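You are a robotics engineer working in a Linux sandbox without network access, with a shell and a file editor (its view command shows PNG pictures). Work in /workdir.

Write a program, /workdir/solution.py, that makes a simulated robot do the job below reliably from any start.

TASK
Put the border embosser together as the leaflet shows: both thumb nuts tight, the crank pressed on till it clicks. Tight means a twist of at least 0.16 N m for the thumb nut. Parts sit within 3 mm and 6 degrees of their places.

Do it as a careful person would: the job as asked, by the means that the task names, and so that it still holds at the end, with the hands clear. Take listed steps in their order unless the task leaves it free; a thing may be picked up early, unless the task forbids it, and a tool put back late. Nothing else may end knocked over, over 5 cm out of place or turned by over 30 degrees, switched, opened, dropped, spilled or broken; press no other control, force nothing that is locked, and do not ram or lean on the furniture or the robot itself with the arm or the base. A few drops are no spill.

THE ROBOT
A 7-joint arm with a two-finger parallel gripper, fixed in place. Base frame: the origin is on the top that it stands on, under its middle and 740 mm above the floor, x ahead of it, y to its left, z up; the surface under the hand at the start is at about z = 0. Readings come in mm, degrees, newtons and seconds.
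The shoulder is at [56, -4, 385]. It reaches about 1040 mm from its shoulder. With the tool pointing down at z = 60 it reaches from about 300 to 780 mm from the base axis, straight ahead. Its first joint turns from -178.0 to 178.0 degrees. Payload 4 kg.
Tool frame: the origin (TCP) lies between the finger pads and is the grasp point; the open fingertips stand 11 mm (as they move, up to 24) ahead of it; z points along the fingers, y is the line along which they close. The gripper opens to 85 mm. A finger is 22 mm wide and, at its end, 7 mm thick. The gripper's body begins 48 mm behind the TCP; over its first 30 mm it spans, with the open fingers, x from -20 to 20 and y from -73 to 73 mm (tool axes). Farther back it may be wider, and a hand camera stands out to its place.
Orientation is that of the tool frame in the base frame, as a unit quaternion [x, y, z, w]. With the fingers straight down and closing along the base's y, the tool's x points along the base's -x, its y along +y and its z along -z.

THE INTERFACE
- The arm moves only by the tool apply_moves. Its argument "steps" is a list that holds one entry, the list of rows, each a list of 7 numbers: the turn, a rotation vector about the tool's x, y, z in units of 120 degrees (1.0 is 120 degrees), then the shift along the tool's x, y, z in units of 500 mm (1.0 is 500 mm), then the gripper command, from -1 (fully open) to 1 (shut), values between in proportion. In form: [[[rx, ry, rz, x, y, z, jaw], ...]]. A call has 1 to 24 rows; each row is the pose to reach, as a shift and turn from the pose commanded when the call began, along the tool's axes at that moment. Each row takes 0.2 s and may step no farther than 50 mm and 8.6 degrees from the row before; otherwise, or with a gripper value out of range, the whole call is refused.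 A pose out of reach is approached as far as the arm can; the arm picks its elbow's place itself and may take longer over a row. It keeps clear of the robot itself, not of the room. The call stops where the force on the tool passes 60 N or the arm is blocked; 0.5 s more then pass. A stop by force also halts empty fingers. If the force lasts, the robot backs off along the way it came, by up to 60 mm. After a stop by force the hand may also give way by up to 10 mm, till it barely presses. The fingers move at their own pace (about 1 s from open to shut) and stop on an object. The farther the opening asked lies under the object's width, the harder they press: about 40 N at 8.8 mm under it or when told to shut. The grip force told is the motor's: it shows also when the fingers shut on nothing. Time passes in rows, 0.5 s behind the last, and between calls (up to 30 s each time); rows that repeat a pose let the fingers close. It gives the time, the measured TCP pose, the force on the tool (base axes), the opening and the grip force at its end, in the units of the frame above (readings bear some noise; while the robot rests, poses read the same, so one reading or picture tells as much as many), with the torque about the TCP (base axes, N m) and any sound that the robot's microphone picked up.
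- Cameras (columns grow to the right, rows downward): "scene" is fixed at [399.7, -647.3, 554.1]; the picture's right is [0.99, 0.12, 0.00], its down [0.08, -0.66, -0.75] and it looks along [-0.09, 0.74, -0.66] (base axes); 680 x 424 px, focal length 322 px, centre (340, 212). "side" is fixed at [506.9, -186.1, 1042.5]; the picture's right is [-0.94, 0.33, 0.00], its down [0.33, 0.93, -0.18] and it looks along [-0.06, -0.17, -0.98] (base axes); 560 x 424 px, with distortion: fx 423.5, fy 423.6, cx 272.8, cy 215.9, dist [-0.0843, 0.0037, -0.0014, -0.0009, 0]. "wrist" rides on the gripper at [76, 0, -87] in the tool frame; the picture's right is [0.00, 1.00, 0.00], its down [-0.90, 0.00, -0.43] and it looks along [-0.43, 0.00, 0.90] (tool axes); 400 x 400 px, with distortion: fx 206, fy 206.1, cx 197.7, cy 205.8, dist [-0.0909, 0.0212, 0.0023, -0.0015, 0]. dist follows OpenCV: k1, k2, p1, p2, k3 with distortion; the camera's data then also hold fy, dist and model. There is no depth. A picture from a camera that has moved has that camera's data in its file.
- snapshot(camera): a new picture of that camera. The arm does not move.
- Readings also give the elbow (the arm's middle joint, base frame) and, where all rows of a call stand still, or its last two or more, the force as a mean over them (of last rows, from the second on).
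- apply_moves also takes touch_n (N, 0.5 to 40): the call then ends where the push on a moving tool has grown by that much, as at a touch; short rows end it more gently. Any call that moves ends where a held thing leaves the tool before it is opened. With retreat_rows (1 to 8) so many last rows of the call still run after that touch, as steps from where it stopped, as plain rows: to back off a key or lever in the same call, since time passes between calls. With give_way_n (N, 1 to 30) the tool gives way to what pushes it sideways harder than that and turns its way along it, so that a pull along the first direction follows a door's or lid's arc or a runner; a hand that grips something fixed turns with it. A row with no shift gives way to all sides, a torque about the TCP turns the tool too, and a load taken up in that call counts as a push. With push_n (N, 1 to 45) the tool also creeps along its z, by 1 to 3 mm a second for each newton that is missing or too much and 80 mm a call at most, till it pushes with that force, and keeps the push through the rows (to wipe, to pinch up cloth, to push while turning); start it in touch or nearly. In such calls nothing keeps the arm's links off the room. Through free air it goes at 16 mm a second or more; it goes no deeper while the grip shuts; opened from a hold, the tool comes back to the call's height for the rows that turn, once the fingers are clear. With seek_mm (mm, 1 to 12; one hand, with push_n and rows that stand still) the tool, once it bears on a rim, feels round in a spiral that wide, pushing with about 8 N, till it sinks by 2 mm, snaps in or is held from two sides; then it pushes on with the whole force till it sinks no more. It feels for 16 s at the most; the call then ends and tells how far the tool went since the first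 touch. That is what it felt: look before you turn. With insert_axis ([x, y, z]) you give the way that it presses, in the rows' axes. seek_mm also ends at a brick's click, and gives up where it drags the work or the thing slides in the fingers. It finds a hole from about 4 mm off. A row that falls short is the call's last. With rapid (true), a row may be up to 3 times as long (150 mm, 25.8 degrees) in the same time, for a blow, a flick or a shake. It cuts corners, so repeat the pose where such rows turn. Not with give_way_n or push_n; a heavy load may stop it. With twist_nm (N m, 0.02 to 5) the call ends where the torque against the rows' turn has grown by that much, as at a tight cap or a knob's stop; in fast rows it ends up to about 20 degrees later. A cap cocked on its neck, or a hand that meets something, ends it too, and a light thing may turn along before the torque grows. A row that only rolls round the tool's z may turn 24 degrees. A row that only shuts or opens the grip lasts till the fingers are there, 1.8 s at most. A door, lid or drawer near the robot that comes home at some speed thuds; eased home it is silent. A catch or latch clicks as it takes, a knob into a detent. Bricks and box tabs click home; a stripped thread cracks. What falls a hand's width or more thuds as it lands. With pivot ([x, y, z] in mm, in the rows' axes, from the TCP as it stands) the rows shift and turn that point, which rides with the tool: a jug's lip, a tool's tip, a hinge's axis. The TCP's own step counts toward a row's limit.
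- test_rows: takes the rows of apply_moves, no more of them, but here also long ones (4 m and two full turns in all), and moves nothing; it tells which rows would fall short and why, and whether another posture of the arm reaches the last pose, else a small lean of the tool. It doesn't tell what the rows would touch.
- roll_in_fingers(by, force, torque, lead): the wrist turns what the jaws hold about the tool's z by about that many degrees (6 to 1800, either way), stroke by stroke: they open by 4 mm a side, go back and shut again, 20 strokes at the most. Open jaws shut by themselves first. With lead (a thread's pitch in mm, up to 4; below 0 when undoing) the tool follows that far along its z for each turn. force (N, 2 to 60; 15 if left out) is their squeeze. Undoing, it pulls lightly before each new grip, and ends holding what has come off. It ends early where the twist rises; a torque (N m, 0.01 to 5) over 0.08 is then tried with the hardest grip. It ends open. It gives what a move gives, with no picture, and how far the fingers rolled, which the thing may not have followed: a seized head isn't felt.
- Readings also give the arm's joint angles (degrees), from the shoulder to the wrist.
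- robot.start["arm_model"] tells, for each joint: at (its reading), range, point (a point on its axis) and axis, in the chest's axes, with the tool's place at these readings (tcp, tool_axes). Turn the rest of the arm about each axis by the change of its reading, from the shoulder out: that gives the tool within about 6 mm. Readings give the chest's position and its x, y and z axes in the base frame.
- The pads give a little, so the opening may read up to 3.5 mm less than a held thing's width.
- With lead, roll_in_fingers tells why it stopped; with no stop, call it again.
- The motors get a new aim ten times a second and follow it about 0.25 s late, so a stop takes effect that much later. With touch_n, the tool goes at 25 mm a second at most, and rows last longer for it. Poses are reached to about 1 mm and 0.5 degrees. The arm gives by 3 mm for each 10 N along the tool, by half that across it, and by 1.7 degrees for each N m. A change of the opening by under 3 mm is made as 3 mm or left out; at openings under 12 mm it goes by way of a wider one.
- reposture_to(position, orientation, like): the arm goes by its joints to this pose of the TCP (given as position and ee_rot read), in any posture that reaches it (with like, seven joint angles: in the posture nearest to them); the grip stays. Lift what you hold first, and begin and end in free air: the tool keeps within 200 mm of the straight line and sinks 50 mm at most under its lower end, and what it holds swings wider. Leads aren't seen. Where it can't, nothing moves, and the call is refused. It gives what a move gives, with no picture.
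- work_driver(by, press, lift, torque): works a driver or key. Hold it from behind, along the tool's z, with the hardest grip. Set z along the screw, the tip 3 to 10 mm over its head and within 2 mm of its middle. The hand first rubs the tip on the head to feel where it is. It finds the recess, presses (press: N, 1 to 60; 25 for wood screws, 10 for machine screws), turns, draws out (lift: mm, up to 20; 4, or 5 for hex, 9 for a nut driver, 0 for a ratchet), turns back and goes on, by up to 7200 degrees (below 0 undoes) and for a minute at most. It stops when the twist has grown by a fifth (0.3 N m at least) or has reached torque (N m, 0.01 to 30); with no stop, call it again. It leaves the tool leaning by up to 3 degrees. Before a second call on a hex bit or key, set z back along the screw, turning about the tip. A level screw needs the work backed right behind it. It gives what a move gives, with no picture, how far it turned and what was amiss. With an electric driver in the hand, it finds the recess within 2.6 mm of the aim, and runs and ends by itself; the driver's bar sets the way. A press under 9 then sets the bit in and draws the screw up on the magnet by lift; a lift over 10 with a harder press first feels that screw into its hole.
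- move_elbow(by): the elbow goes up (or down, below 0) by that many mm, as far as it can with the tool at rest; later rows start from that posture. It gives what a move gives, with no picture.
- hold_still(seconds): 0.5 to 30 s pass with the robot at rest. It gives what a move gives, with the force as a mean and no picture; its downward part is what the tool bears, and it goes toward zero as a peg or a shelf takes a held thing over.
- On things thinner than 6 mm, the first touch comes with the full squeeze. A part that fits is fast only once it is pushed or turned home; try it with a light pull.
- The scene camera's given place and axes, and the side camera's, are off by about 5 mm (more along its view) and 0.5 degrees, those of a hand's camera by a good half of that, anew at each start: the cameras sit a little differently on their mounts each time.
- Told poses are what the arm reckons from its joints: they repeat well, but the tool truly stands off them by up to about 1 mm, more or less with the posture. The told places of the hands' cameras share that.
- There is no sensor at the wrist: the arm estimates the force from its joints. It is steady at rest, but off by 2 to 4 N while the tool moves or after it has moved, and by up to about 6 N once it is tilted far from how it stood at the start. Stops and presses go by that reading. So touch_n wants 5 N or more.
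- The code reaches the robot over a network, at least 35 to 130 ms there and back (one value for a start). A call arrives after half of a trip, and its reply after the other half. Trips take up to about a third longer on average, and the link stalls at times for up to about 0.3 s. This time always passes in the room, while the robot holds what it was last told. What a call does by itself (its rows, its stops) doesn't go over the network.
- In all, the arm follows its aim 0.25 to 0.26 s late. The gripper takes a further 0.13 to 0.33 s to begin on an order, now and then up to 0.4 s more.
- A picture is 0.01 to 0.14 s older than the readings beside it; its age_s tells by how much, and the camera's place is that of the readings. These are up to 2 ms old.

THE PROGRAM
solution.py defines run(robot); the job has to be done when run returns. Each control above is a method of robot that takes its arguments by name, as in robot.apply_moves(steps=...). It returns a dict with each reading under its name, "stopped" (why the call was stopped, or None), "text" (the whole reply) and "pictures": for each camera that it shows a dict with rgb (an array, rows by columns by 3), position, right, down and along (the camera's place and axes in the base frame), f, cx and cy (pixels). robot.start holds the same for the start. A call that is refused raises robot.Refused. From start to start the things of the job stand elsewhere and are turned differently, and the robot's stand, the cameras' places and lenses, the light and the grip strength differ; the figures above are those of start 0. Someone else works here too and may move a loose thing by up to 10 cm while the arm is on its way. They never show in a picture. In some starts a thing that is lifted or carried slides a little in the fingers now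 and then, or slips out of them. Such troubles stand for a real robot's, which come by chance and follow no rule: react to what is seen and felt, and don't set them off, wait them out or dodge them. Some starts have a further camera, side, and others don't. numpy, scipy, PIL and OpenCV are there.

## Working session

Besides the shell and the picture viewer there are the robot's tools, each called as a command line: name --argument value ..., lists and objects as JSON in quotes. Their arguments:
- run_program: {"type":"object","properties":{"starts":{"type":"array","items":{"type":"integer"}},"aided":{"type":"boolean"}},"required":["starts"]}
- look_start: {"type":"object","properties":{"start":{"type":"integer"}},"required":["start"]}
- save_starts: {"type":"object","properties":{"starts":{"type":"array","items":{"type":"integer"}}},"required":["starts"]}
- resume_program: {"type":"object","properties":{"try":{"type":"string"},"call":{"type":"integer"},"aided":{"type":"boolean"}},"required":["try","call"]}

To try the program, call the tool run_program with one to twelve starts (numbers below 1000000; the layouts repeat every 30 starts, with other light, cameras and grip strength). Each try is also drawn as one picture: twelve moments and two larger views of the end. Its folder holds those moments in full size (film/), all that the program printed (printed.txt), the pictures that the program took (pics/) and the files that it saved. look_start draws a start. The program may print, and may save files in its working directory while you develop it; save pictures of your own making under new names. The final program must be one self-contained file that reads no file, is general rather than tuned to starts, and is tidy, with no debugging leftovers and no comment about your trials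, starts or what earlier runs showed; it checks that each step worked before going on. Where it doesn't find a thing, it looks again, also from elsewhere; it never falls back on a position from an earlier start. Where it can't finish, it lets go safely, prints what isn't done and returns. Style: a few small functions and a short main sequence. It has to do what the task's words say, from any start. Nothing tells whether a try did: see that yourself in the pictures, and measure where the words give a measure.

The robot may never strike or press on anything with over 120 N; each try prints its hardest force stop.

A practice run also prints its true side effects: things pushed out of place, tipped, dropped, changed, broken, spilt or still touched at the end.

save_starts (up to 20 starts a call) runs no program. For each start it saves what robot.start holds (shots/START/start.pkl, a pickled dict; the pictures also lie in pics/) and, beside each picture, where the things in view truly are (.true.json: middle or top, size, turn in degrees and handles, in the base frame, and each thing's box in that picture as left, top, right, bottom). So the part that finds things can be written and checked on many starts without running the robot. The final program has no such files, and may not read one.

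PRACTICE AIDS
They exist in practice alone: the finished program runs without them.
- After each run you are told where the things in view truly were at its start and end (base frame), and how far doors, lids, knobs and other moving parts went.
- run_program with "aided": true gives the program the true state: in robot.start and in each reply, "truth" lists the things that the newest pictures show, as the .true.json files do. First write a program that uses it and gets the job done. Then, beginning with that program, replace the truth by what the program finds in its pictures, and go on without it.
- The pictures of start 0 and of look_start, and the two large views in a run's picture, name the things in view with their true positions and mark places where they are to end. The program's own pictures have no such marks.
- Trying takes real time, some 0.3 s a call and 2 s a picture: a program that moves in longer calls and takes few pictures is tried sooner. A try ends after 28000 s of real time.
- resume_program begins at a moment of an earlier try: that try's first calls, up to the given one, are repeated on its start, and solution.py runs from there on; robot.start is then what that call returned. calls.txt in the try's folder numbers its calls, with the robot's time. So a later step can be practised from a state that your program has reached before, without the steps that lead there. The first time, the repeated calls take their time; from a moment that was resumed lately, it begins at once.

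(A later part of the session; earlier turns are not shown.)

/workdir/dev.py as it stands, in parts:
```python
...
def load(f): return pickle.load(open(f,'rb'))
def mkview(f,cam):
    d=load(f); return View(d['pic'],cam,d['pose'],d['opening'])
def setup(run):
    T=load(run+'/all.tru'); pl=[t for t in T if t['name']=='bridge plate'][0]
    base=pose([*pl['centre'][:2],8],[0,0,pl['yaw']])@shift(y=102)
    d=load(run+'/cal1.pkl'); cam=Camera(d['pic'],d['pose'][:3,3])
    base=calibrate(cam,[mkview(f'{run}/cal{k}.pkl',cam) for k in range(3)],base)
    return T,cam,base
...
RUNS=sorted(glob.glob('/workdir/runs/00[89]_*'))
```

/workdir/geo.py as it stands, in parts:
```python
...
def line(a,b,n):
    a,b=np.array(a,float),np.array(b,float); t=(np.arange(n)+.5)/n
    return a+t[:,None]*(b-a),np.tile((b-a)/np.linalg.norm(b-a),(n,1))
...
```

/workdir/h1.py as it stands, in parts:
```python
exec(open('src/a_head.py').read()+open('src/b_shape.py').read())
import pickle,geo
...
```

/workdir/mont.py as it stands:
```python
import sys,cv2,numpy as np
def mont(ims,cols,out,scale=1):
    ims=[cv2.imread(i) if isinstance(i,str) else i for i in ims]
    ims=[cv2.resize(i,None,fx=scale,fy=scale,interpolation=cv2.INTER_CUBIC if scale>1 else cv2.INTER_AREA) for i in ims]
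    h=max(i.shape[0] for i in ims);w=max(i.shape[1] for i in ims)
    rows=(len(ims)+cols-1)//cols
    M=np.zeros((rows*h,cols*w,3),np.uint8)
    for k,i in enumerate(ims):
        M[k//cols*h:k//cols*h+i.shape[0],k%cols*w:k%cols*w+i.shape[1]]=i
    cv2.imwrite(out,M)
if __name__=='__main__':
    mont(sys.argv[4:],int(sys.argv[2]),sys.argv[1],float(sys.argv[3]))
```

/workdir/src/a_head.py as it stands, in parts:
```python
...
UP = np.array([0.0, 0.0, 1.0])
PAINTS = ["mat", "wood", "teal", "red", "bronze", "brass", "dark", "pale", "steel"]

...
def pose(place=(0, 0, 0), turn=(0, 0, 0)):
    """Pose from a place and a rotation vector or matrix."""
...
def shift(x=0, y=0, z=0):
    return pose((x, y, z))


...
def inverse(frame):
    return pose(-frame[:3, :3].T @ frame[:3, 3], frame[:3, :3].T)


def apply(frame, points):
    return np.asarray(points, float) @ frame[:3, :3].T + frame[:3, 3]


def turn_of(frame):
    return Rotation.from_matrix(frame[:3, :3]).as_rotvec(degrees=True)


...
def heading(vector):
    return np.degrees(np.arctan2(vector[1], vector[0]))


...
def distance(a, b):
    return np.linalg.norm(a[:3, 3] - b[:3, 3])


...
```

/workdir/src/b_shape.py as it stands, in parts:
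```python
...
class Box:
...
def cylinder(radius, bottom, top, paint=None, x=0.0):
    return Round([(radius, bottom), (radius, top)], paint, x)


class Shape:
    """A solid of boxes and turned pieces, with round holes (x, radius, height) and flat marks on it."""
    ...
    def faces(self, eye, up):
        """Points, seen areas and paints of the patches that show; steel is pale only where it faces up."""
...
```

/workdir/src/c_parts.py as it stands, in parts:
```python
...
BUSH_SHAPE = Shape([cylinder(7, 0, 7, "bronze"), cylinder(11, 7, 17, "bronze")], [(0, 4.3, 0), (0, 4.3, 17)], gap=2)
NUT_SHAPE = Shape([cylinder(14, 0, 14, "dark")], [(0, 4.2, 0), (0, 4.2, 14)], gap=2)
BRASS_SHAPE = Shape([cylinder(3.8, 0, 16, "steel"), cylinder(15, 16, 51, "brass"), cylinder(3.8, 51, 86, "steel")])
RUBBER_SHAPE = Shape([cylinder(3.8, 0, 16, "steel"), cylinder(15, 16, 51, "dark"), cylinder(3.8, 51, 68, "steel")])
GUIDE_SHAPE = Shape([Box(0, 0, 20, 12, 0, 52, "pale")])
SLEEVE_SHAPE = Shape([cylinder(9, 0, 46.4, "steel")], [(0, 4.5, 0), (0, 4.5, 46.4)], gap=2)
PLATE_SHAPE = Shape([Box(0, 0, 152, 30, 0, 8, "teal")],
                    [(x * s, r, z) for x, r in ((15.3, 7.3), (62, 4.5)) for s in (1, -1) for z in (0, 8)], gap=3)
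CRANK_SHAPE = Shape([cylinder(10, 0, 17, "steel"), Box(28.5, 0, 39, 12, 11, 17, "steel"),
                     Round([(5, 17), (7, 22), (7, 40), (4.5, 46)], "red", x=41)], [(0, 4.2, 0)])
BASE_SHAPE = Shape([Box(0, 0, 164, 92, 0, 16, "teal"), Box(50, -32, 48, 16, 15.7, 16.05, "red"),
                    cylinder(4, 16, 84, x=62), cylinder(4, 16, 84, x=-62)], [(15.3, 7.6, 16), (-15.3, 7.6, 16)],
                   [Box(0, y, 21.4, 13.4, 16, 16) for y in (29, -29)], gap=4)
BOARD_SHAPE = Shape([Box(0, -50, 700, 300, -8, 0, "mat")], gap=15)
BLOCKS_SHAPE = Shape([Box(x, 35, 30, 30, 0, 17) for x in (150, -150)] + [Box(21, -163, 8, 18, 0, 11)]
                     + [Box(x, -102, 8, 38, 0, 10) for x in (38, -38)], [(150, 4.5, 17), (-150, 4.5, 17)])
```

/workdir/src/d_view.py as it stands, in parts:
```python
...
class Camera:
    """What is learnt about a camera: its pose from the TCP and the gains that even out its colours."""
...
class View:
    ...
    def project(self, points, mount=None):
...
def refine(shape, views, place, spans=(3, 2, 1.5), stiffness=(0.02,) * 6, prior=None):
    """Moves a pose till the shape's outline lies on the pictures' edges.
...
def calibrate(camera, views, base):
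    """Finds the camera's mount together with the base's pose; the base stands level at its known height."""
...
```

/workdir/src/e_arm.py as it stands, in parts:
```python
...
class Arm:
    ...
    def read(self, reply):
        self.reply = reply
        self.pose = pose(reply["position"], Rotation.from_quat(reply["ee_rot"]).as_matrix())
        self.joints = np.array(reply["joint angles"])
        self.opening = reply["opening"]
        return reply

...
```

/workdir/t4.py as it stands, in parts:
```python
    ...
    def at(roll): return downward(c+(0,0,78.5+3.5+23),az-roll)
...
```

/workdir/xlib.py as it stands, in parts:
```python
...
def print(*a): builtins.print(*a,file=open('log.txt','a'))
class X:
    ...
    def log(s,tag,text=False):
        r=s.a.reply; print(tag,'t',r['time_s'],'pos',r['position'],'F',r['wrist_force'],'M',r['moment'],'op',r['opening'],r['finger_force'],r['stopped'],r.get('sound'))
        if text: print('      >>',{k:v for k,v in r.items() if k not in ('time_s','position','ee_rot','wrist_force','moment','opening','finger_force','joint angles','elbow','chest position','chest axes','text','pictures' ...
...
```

View /workdir/v/a.png

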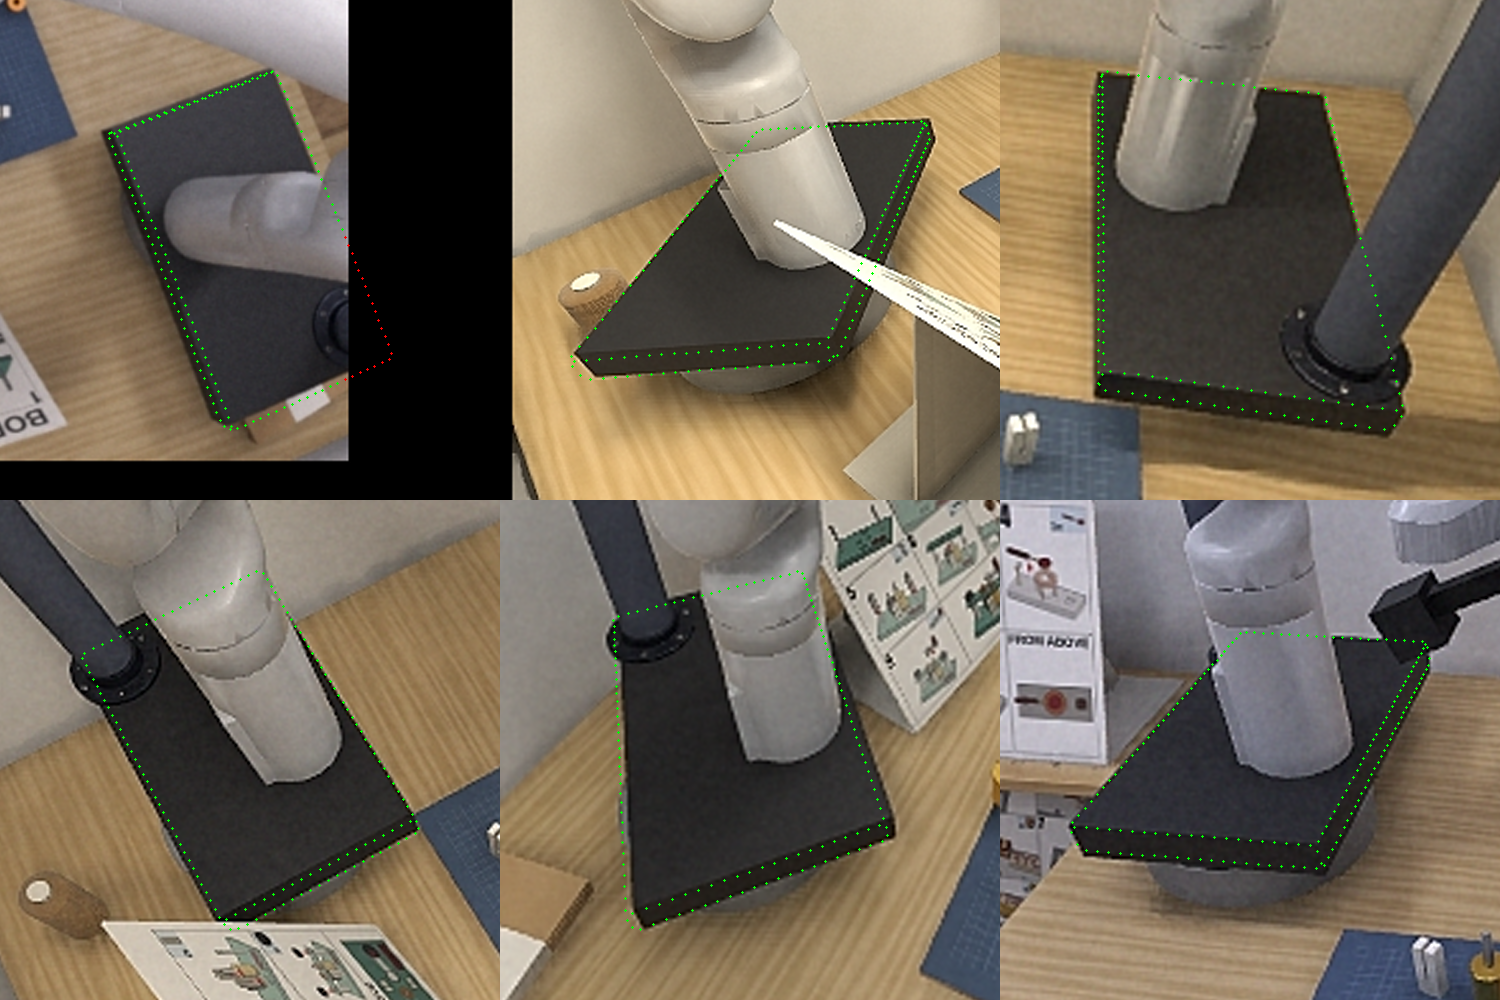

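View /workdir/v/b.png

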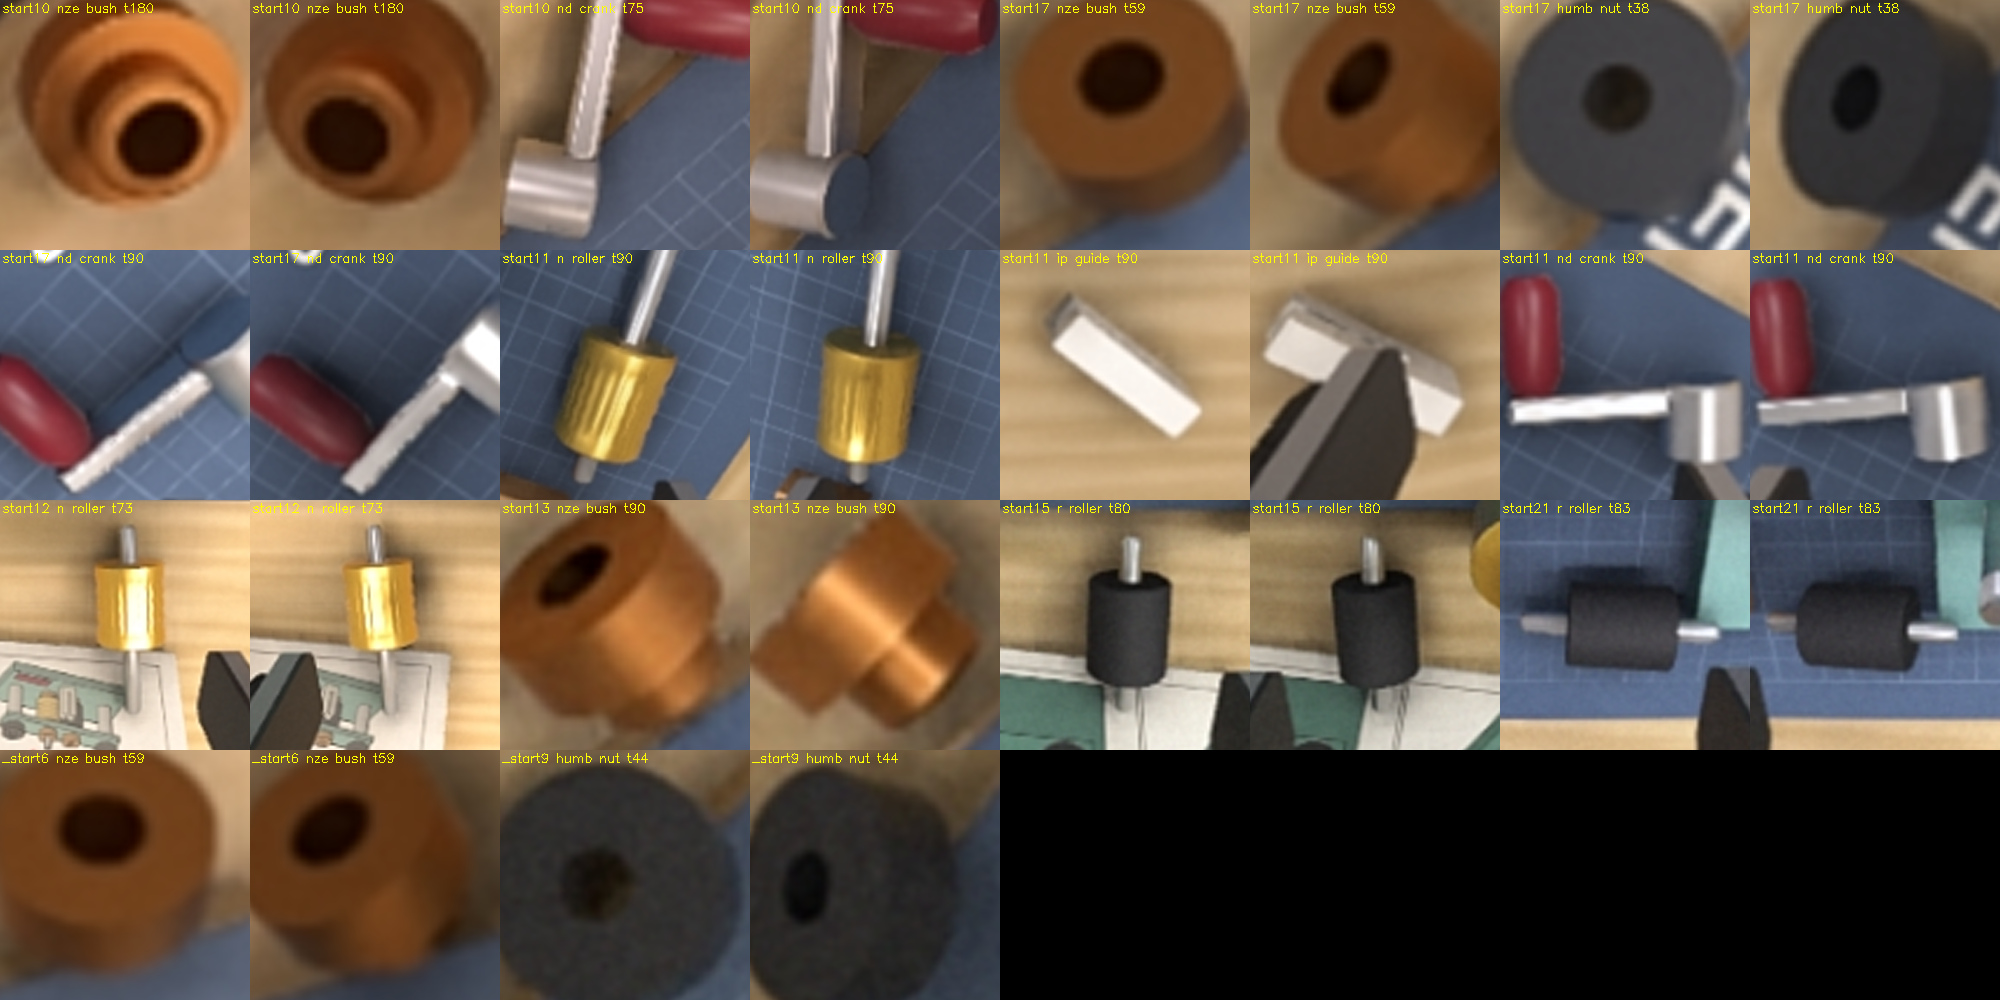

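```bash
cd /workdir
python3 - <<'EOF'
s=open('src/c_parts.py').read()
s=s.replace('NUT_SHAPE = Shape([cylinder(14, 0, 14, "dark")]','NUT_SHAPE = Shape([cylinder(9.5, 0, 4, "dark"), cylinder(14, 4, 14, "dark")]')
s=s[:s.index('BLOCKS_SHAPE')]+'''STAND_SHAPE = Shape([Box(0, 0, 32, 32, 0, 17, "block")], [(0, 4.5, 17)])
REST_SHAPE = Shape([Box(0, 0, 8, 18, 0, 11, "block")])
'''
open('src/c_parts.py','w').write(s)
s=open('src/a_head.py').read().replace('"mat", "wood",','"mat", "wood", "block",'); open('src/a_head.py','w').write(s)
EOF
cat >> dev.py <<'EOF'
SH={'bush':BUSH_SHAPE,'nut':NUT_SHAPE,'brass':BRASS_SHAPE,'rubber':RUBBER_SHAPE,'guide':GUIDE_SHAPE,'sleeve':SLEEVE_SHAPE,'plate':PLATE_SHAPE,'crank':CRANK_SHAPE}
def kind_of(t):
    k=[s for s in SH if s in t['name']]; return k[0] if k else None
def setup2(run):
    f=run+'/setup.pk'
    if os.path.exists(f): return load(f)
    T,cam,base=setup(run); cam2=Camera(*(lambda d:(d['pic'],d['pose'][:3,3]))(load(run+'/cal1.pkl')))
    m0=cam2.mount; V=[mkview(g,cam2) for g in sorted(glob.glob(run+'/cal*.pkl')+glob.glob(run+'/hi*.pkl')+glob.glob(run+'/lo*.pkl'))]
    base=calibrate(cam2,V,base); pickle.dump((T,cam2.mount,base),open(f,'wb')); return T,cam2.mount,base
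def rig(run):
    T,m,base=setup2(run); d=load(run+'/cal1.pkl'); cam=Camera(d['pic'],d['pose'][:3,3]); cam.mount=m; return T,cam,base
EOF
cat > d5.py <<'EOF'
from dev import *
D={}; TABLE=Shape([Box(0,115,600,20,-9,-8,'wood'),Box(375,-50,40,280,-9,-8,'wood'),Box(-375,-50,40,280,-9,-8,'wood')],gap=5)
for run in RUNS:
    T,cam,base=rig(run); print(run[-8:],base[:3,3],round(heading(base[:3,0]),2),cam.mount[:3,3],turn_of(cam.mount),end=' ')
    V=[mkview(f,cam) for f in sorted(glob.glob(run+'/[cln]*.pkl'))]
    def px(sh,P,W):
        o=[]
        for v in W:
            p,a,k=sh.faces(apply(inverse(P),v.pose[:3,3]),P[2,:3]); q=v.project(apply(P,p)); ok=(v.at(v.clear,q)>0)&(a>np.median(a)*.5 if len(a) else True)
            o.append(np.c_[v.at(v.image,q),k,a][ok])
        return np.vstack(o)
    m=px(BOARD_SHAPE,base,V[:7]); mat=np.median(m[:,:3],axis=0); print('mat',mat)
    L=[m,px(BASE_SHAPE,base,V[:7]),px(TABLE,base,V)]+[px(STAND_SHAPE,base@shift(x,30),V) for x in (170,-170)]
    for t in T:
        k=kind_of(t)
        if k and not t['tilt'] and k!='plate':
            sh=SH[k]; P=pose(t['centre'],[0,0,t['yaw']])@shift(*-sh.middle); W=sorted([v for v in V if v.at(v.clear,v.project(np.array(t['centre'])))],key=lambda v:distance(v.pose,P))[:3]
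            if len(W)>1: P=refine(sh,W,P,stiffness=(.1,.1,1,3,3,.1)); L.append(px(sh,P,W))
    L=np.vstack(L); L[:,:3]*=np.array([80,100,135])/mat; D[run]=L
pickle.dump(D,open('paints.pk','wb'))
A=np.vstack(list(D.values())); O=[]
for k,n in enumerate(PAINTS):
    c=A[A[:,3]==k][:,:3]; c=c[np.random.permutation(len(c))[:5000]]; s=c.sum(1)+30; a=(c[:,0]-c[:,2])/s; b=(c[:,1]-(c[:,0]+c[:,2])/2)/s; l=np.log(s/345)
    im=np.full((600,300,3),128,np.uint8)
    for y in (100,200,400,500): cv2.line(im,(0,y),(300,y),(110,110,110))
    for x in (50,100,150,200,250): cv2.line(im,(x,0),(x,600),(110,110,110))
    for ai,bi,li,ci in zip(a,b,l,c):
        col=tuple(map(int,np.clip(ci[::-1],0,255))); cv2.circle(im,(int(100+ai*350),int(150-bi*600)),1,col,-1); cv2.circle(im,(int(100+ai*350),int(420-li*100)),1,col,-1)
    cv2.putText(im,n,(5,15),0,.6,(0,255,255)); O.append(im)
mont(O,5,'v/a.png')
EOF
python3 d5.py
```

```text
_start10 [425.49 229.5    8.  ] 179.9 [   0.49  -30.72 -108.33] [-0.2   0.13 -0.14] mat [ 85.76  92.05 108.38]
_start17 [425.19 280.02   8.  ] 179.92 [  -1.16  -30.34 -114.31] [ 0.19 -0.15  0.1 ] mat [ 92.88 107.19 130.39]
_start11 [425.11 280.2    8.  ] -179.95 [   1.58  -28.48 -110.23] [ 0.11 -0.26 -0.  ] mat [ 84.08  98.27 120.65]
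_start12 [424.77 280.06   8.  ] -179.95 [  -1.54  -31.1  -112.27] [-0.04 -0.12  0.11] mat [114.8  128.92 146.8 ]
_start13 [424.76 229.85   8.  ] -179.89 [   1.61  -31.95 -111.45] [ 0.17 -0.19  0.01] mat [ 88.2  103.07 128.63]
_start15 [425.14 230.04   8.  ] 179.98 [  -0.7   -32.75 -109.44] [-0.4   0.1   0.12] mat [ 89.45 106.64 128.83]
9_start2 [425.56 229.57   8.  ] 180.0 [  -2.83  -29.78 -114.8 ] [ 0.09 -0.31 -0.01] mat [61.58 73.68 91.92]
_start21 [424.9  230.39   8.  ] -179.98 [   3.13  -31.33 -105.09] [ 0.05 -0.02  0.01] mat [ 95.35 112.74 143.47]
9_start6 [462.85   3.96   8.  ] 135.01 [  -0.    -29.54 -113.73] [ 0.32  0.21 -0.07] mat [ 99.43 108.1  124.56]
9_start9 [ 229.58 -425.99    8.  ] 89.94 [   3.3   -33.31 -110.  ] [ 0.18 -0.03  0.08] mat [73.5  83.86 97.91]
```

View /workdir/v/a.png

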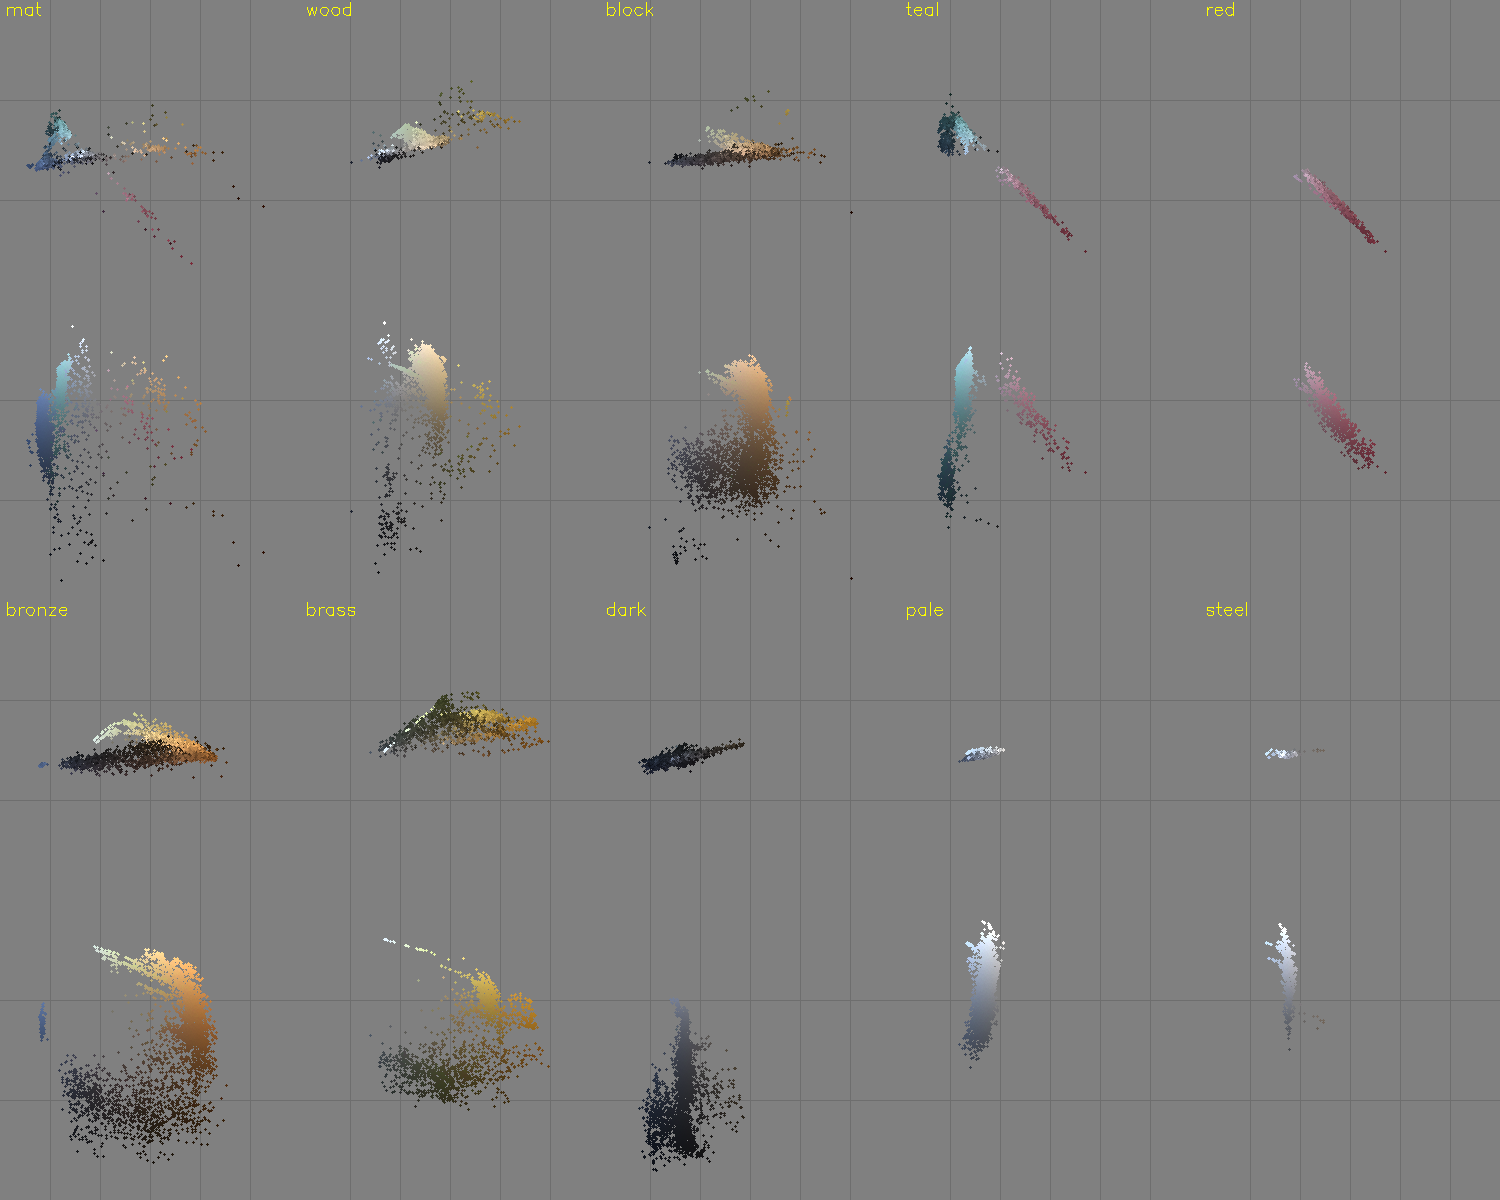

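```bash
cd /workdir && python3 - <<'EOF'
from dev import *
A=np.vstack(list(load('paints.pk').values())); A[:,:3]*=np.array([85,100,122])/(80,100,135)
for k,n in enumerate(PAINTS):
    c=A[A[:,3]==k][:,:3]; s=c.sum(1)+30; a=(c[:,0]-c[:,2])/s; b=(c[:,1]-(c[:,0]+c[:,2])/2)/s; l=np.log(s/345); print(n,len(c))
    for lo in np.arange(-1.8,1,.3):
        m=(l>lo)&(l<=lo+.3)
        if m.mean()>.01: print('   %.1f %3d%%'%(lo,m.mean()*100),np.median(c[m],axis=0).round().astype(int),'a',np.percentile(a[m],[10,50,90]).round(2),'b',(np.percentile(b[m],[10,50,90])*100).round(1))
EOF
```

```text
mat 9995
   -0.9   1% [42 47 51] a [-0.11 -0.08  0.16] b [-1.7 -0.8  5.7]
   -0.6   7% [58 68 80] a [-0.12 -0.1  -0.04] b [-1.6 -1.1  4. ]
   -0.3  46% [ 78  92 113] a [-0.12 -0.11 -0.1 ] b [-1.6 -1.2 -0.8]
   0.0  35% [ 93 110 133] a [-0.12 -0.11 -0.06] b [-1.5 -1.2  4. ]
   0.3   8% [143 177 167] a [-0.07 -0.06  0.07] b [0.  4.6 5.3]
wood 20439
   -1.2   1% [31 30 29] a [-0.01  0.01  0.05] b [-1.3 -0.6  0.3]
   -0.6   1% [78 69 44] a [0.01 0.16 0.24] b [-0.5  2.7  7.9]
   -0.3   2% [111  95  68] a [0.02 0.15 0.27] b [-0.1  1.3  3.8]
   0.0  16% [159 135  99] a [0.05 0.15 0.17] b [0.4 1.5 1.9]
   0.3  69% [208 181 136] a [0.1  0.13 0.16] b [1.1 1.5 2.1]
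   0.6   7% [246 214 166] a [0.09 0.12 0.15] b [0.8 1.3 2. ]
block 15186
   -0.9  10% [61 47 35] a [0.04 0.16 0.22] b [-1.5 -0.8 -0. ]
   -0.6  26% [79 62 46] a [0.04 0.17 0.22] b [-1.3 -0.6  0. ]
   -0.3  10% [113  84  60] a [0.1  0.2  0.24] b [-1.2 -0.5  0.1]
   0.0  25% [174 130  87] a [0.18 0.21 0.23] b [-0.5 -0.   0.4]
   0.3  26% [208 161 113] a [0.14 0.19 0.22] b [-0.3  0.2  0.8]
teal 15347
   -0.9   3% [37 52 56] a [-0.12 -0.11 -0.09] b [1.5 2.8 5.7]
   -0.6   5% [45 65 67] a [-0.12 -0.11 -0.07] b [1.4 5.1 6.1]
   -0.3   3% [87 91 88] a [-0.08 -0.05  0.19] b [-10.9   4.1   5.9]
   0.0  25% [114 146 138] a [-0.07 -0.06 -0.04] b [3.4 5.  5.6]
   0.3  60% [141 179 170] a [-0.07 -0.06 -0.04] b [3.6 4.7 5.3]
red 739
   -0.6   7% [109  48  54] a [0.2  0.23 0.26] b [-15.3 -13.7 -11.3]
   -0.3  36% [131  74  77] a [0.14 0.18 0.21] b [-12.1 -10.   -7.7]
   0.0  43% [155 102 104] a [0.1  0.13 0.16] b [-8.8 -7.2 -5.5]
   0.3  12% [188 140 142] a [0.07 0.09 0.11] b [-6.  -4.7 -3.7]
bronze 4028
   -1.5   1% [28 22 15] a [0.   0.16 0.23] b [-1.5 -0.3  0.7]
   -1.2  10% [40 31 22] a [0.01 0.15 0.28] b [-1.9 -0.7  0.6]
   -0.9  13% [52 42 35] a [-0.02  0.1   0.29] b [-2.5 -1.5 -0.3]
   -0.6   9% [95 62 35] a [0.02 0.29 0.34] b [-2.3 -1.6 -0.8]
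   -0.3  24% [137  89  46] a [0.22 0.31 0.33] b [-1.9 -1.4 -0.9]
   0.0  20% [180 118  63] a [0.23 0.3  0.33] b [-1.4 -0.7  0.3]
   0.3  16% [230 177 101] a [0.15 0.25 0.3 ] b [-0.   1.2  3.7]
   0.6   3% [256 222 151] a [0.05 0.18 0.22] b [1.3 2.4 4.2]
brass 1874
   -0.9  15% [59 54 31] a [0.07 0.16 0.24] b [2.4 5.1 7.4]
   -0.6  36% [74 66 39] a [0.05 0.16 0.31] b [1.1 3.6 5.9]
   -0.3  11% [131  96  42] a [0.15 0.29 0.4 ] b [1.1 2.7 4.5]
   0.0  26% [178 135  59] a [0.24 0.3  0.39] b [2.1 4.6 5.4]
   0.3   8% [215 172  77] a [0.24 0.28 0.3 ] b [4.8 5.4 5.9]
   0.6   1% [245 247 192] a [0.01 0.07 0.14] b [0.7 3.9 6.9]
dark 4323
   -1.5   8% [22 22 24] a [-0.09 -0.01  0.02] b [-1.6 -0.9  0.3]
   -1.2  21% [28 29 31] a [-0.08 -0.02  0.01] b [-1.6 -0.9  0.1]
   -0.9  21% [47 45 46] a [-0.05 -0.    0.04] b [-1.1 -0.6  0. ]
   -0.6  31% [64 63 63] a [-0.01  0.    0.02] b [-0.8 -0.5 -0.1]
   -0.3  13% [83 80 80] a [-0.    0.01  0.02] b [-0.8 -0.4 -0.1]
   0.0   3% [112 111 111] a [-0.02  0.    0.01] b [-0.6 -0.4 -0.1]
pale 3912
   -0.3  12% [95 96 96] a [-0.03 -0.    0.02] b [-0.5 -0.1  0.2]
   0.0  40% [125 124 123] a [-0.01  0.01  0.02] b [-0.3  0.   0.3]
   0.3  35% [167 164 160] a [-0.    0.01  0.03] b [-0.1  0.1  0.4]
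   0.6  10% [223 223 215] a [-0.    0.01  0.03] b [0.1 0.4 0.6]
steel 705
   -0.3   3% [104 101  96] a [0.01 0.02 0.1 ] b [-0.2  0.   0.2]
   0.0  23% [132 127 124] a [0.01 0.02 0.03] b [-0.3 -0.1  0.2]
   0.3  43% [180 175 170] a [0.   0.02 0.03] b [-0.3 -0.1  0.2]
   0.6  28% [224 229 227] a [-0.01  0.01  0.02] b [-0.1  0.2  0.4]
```

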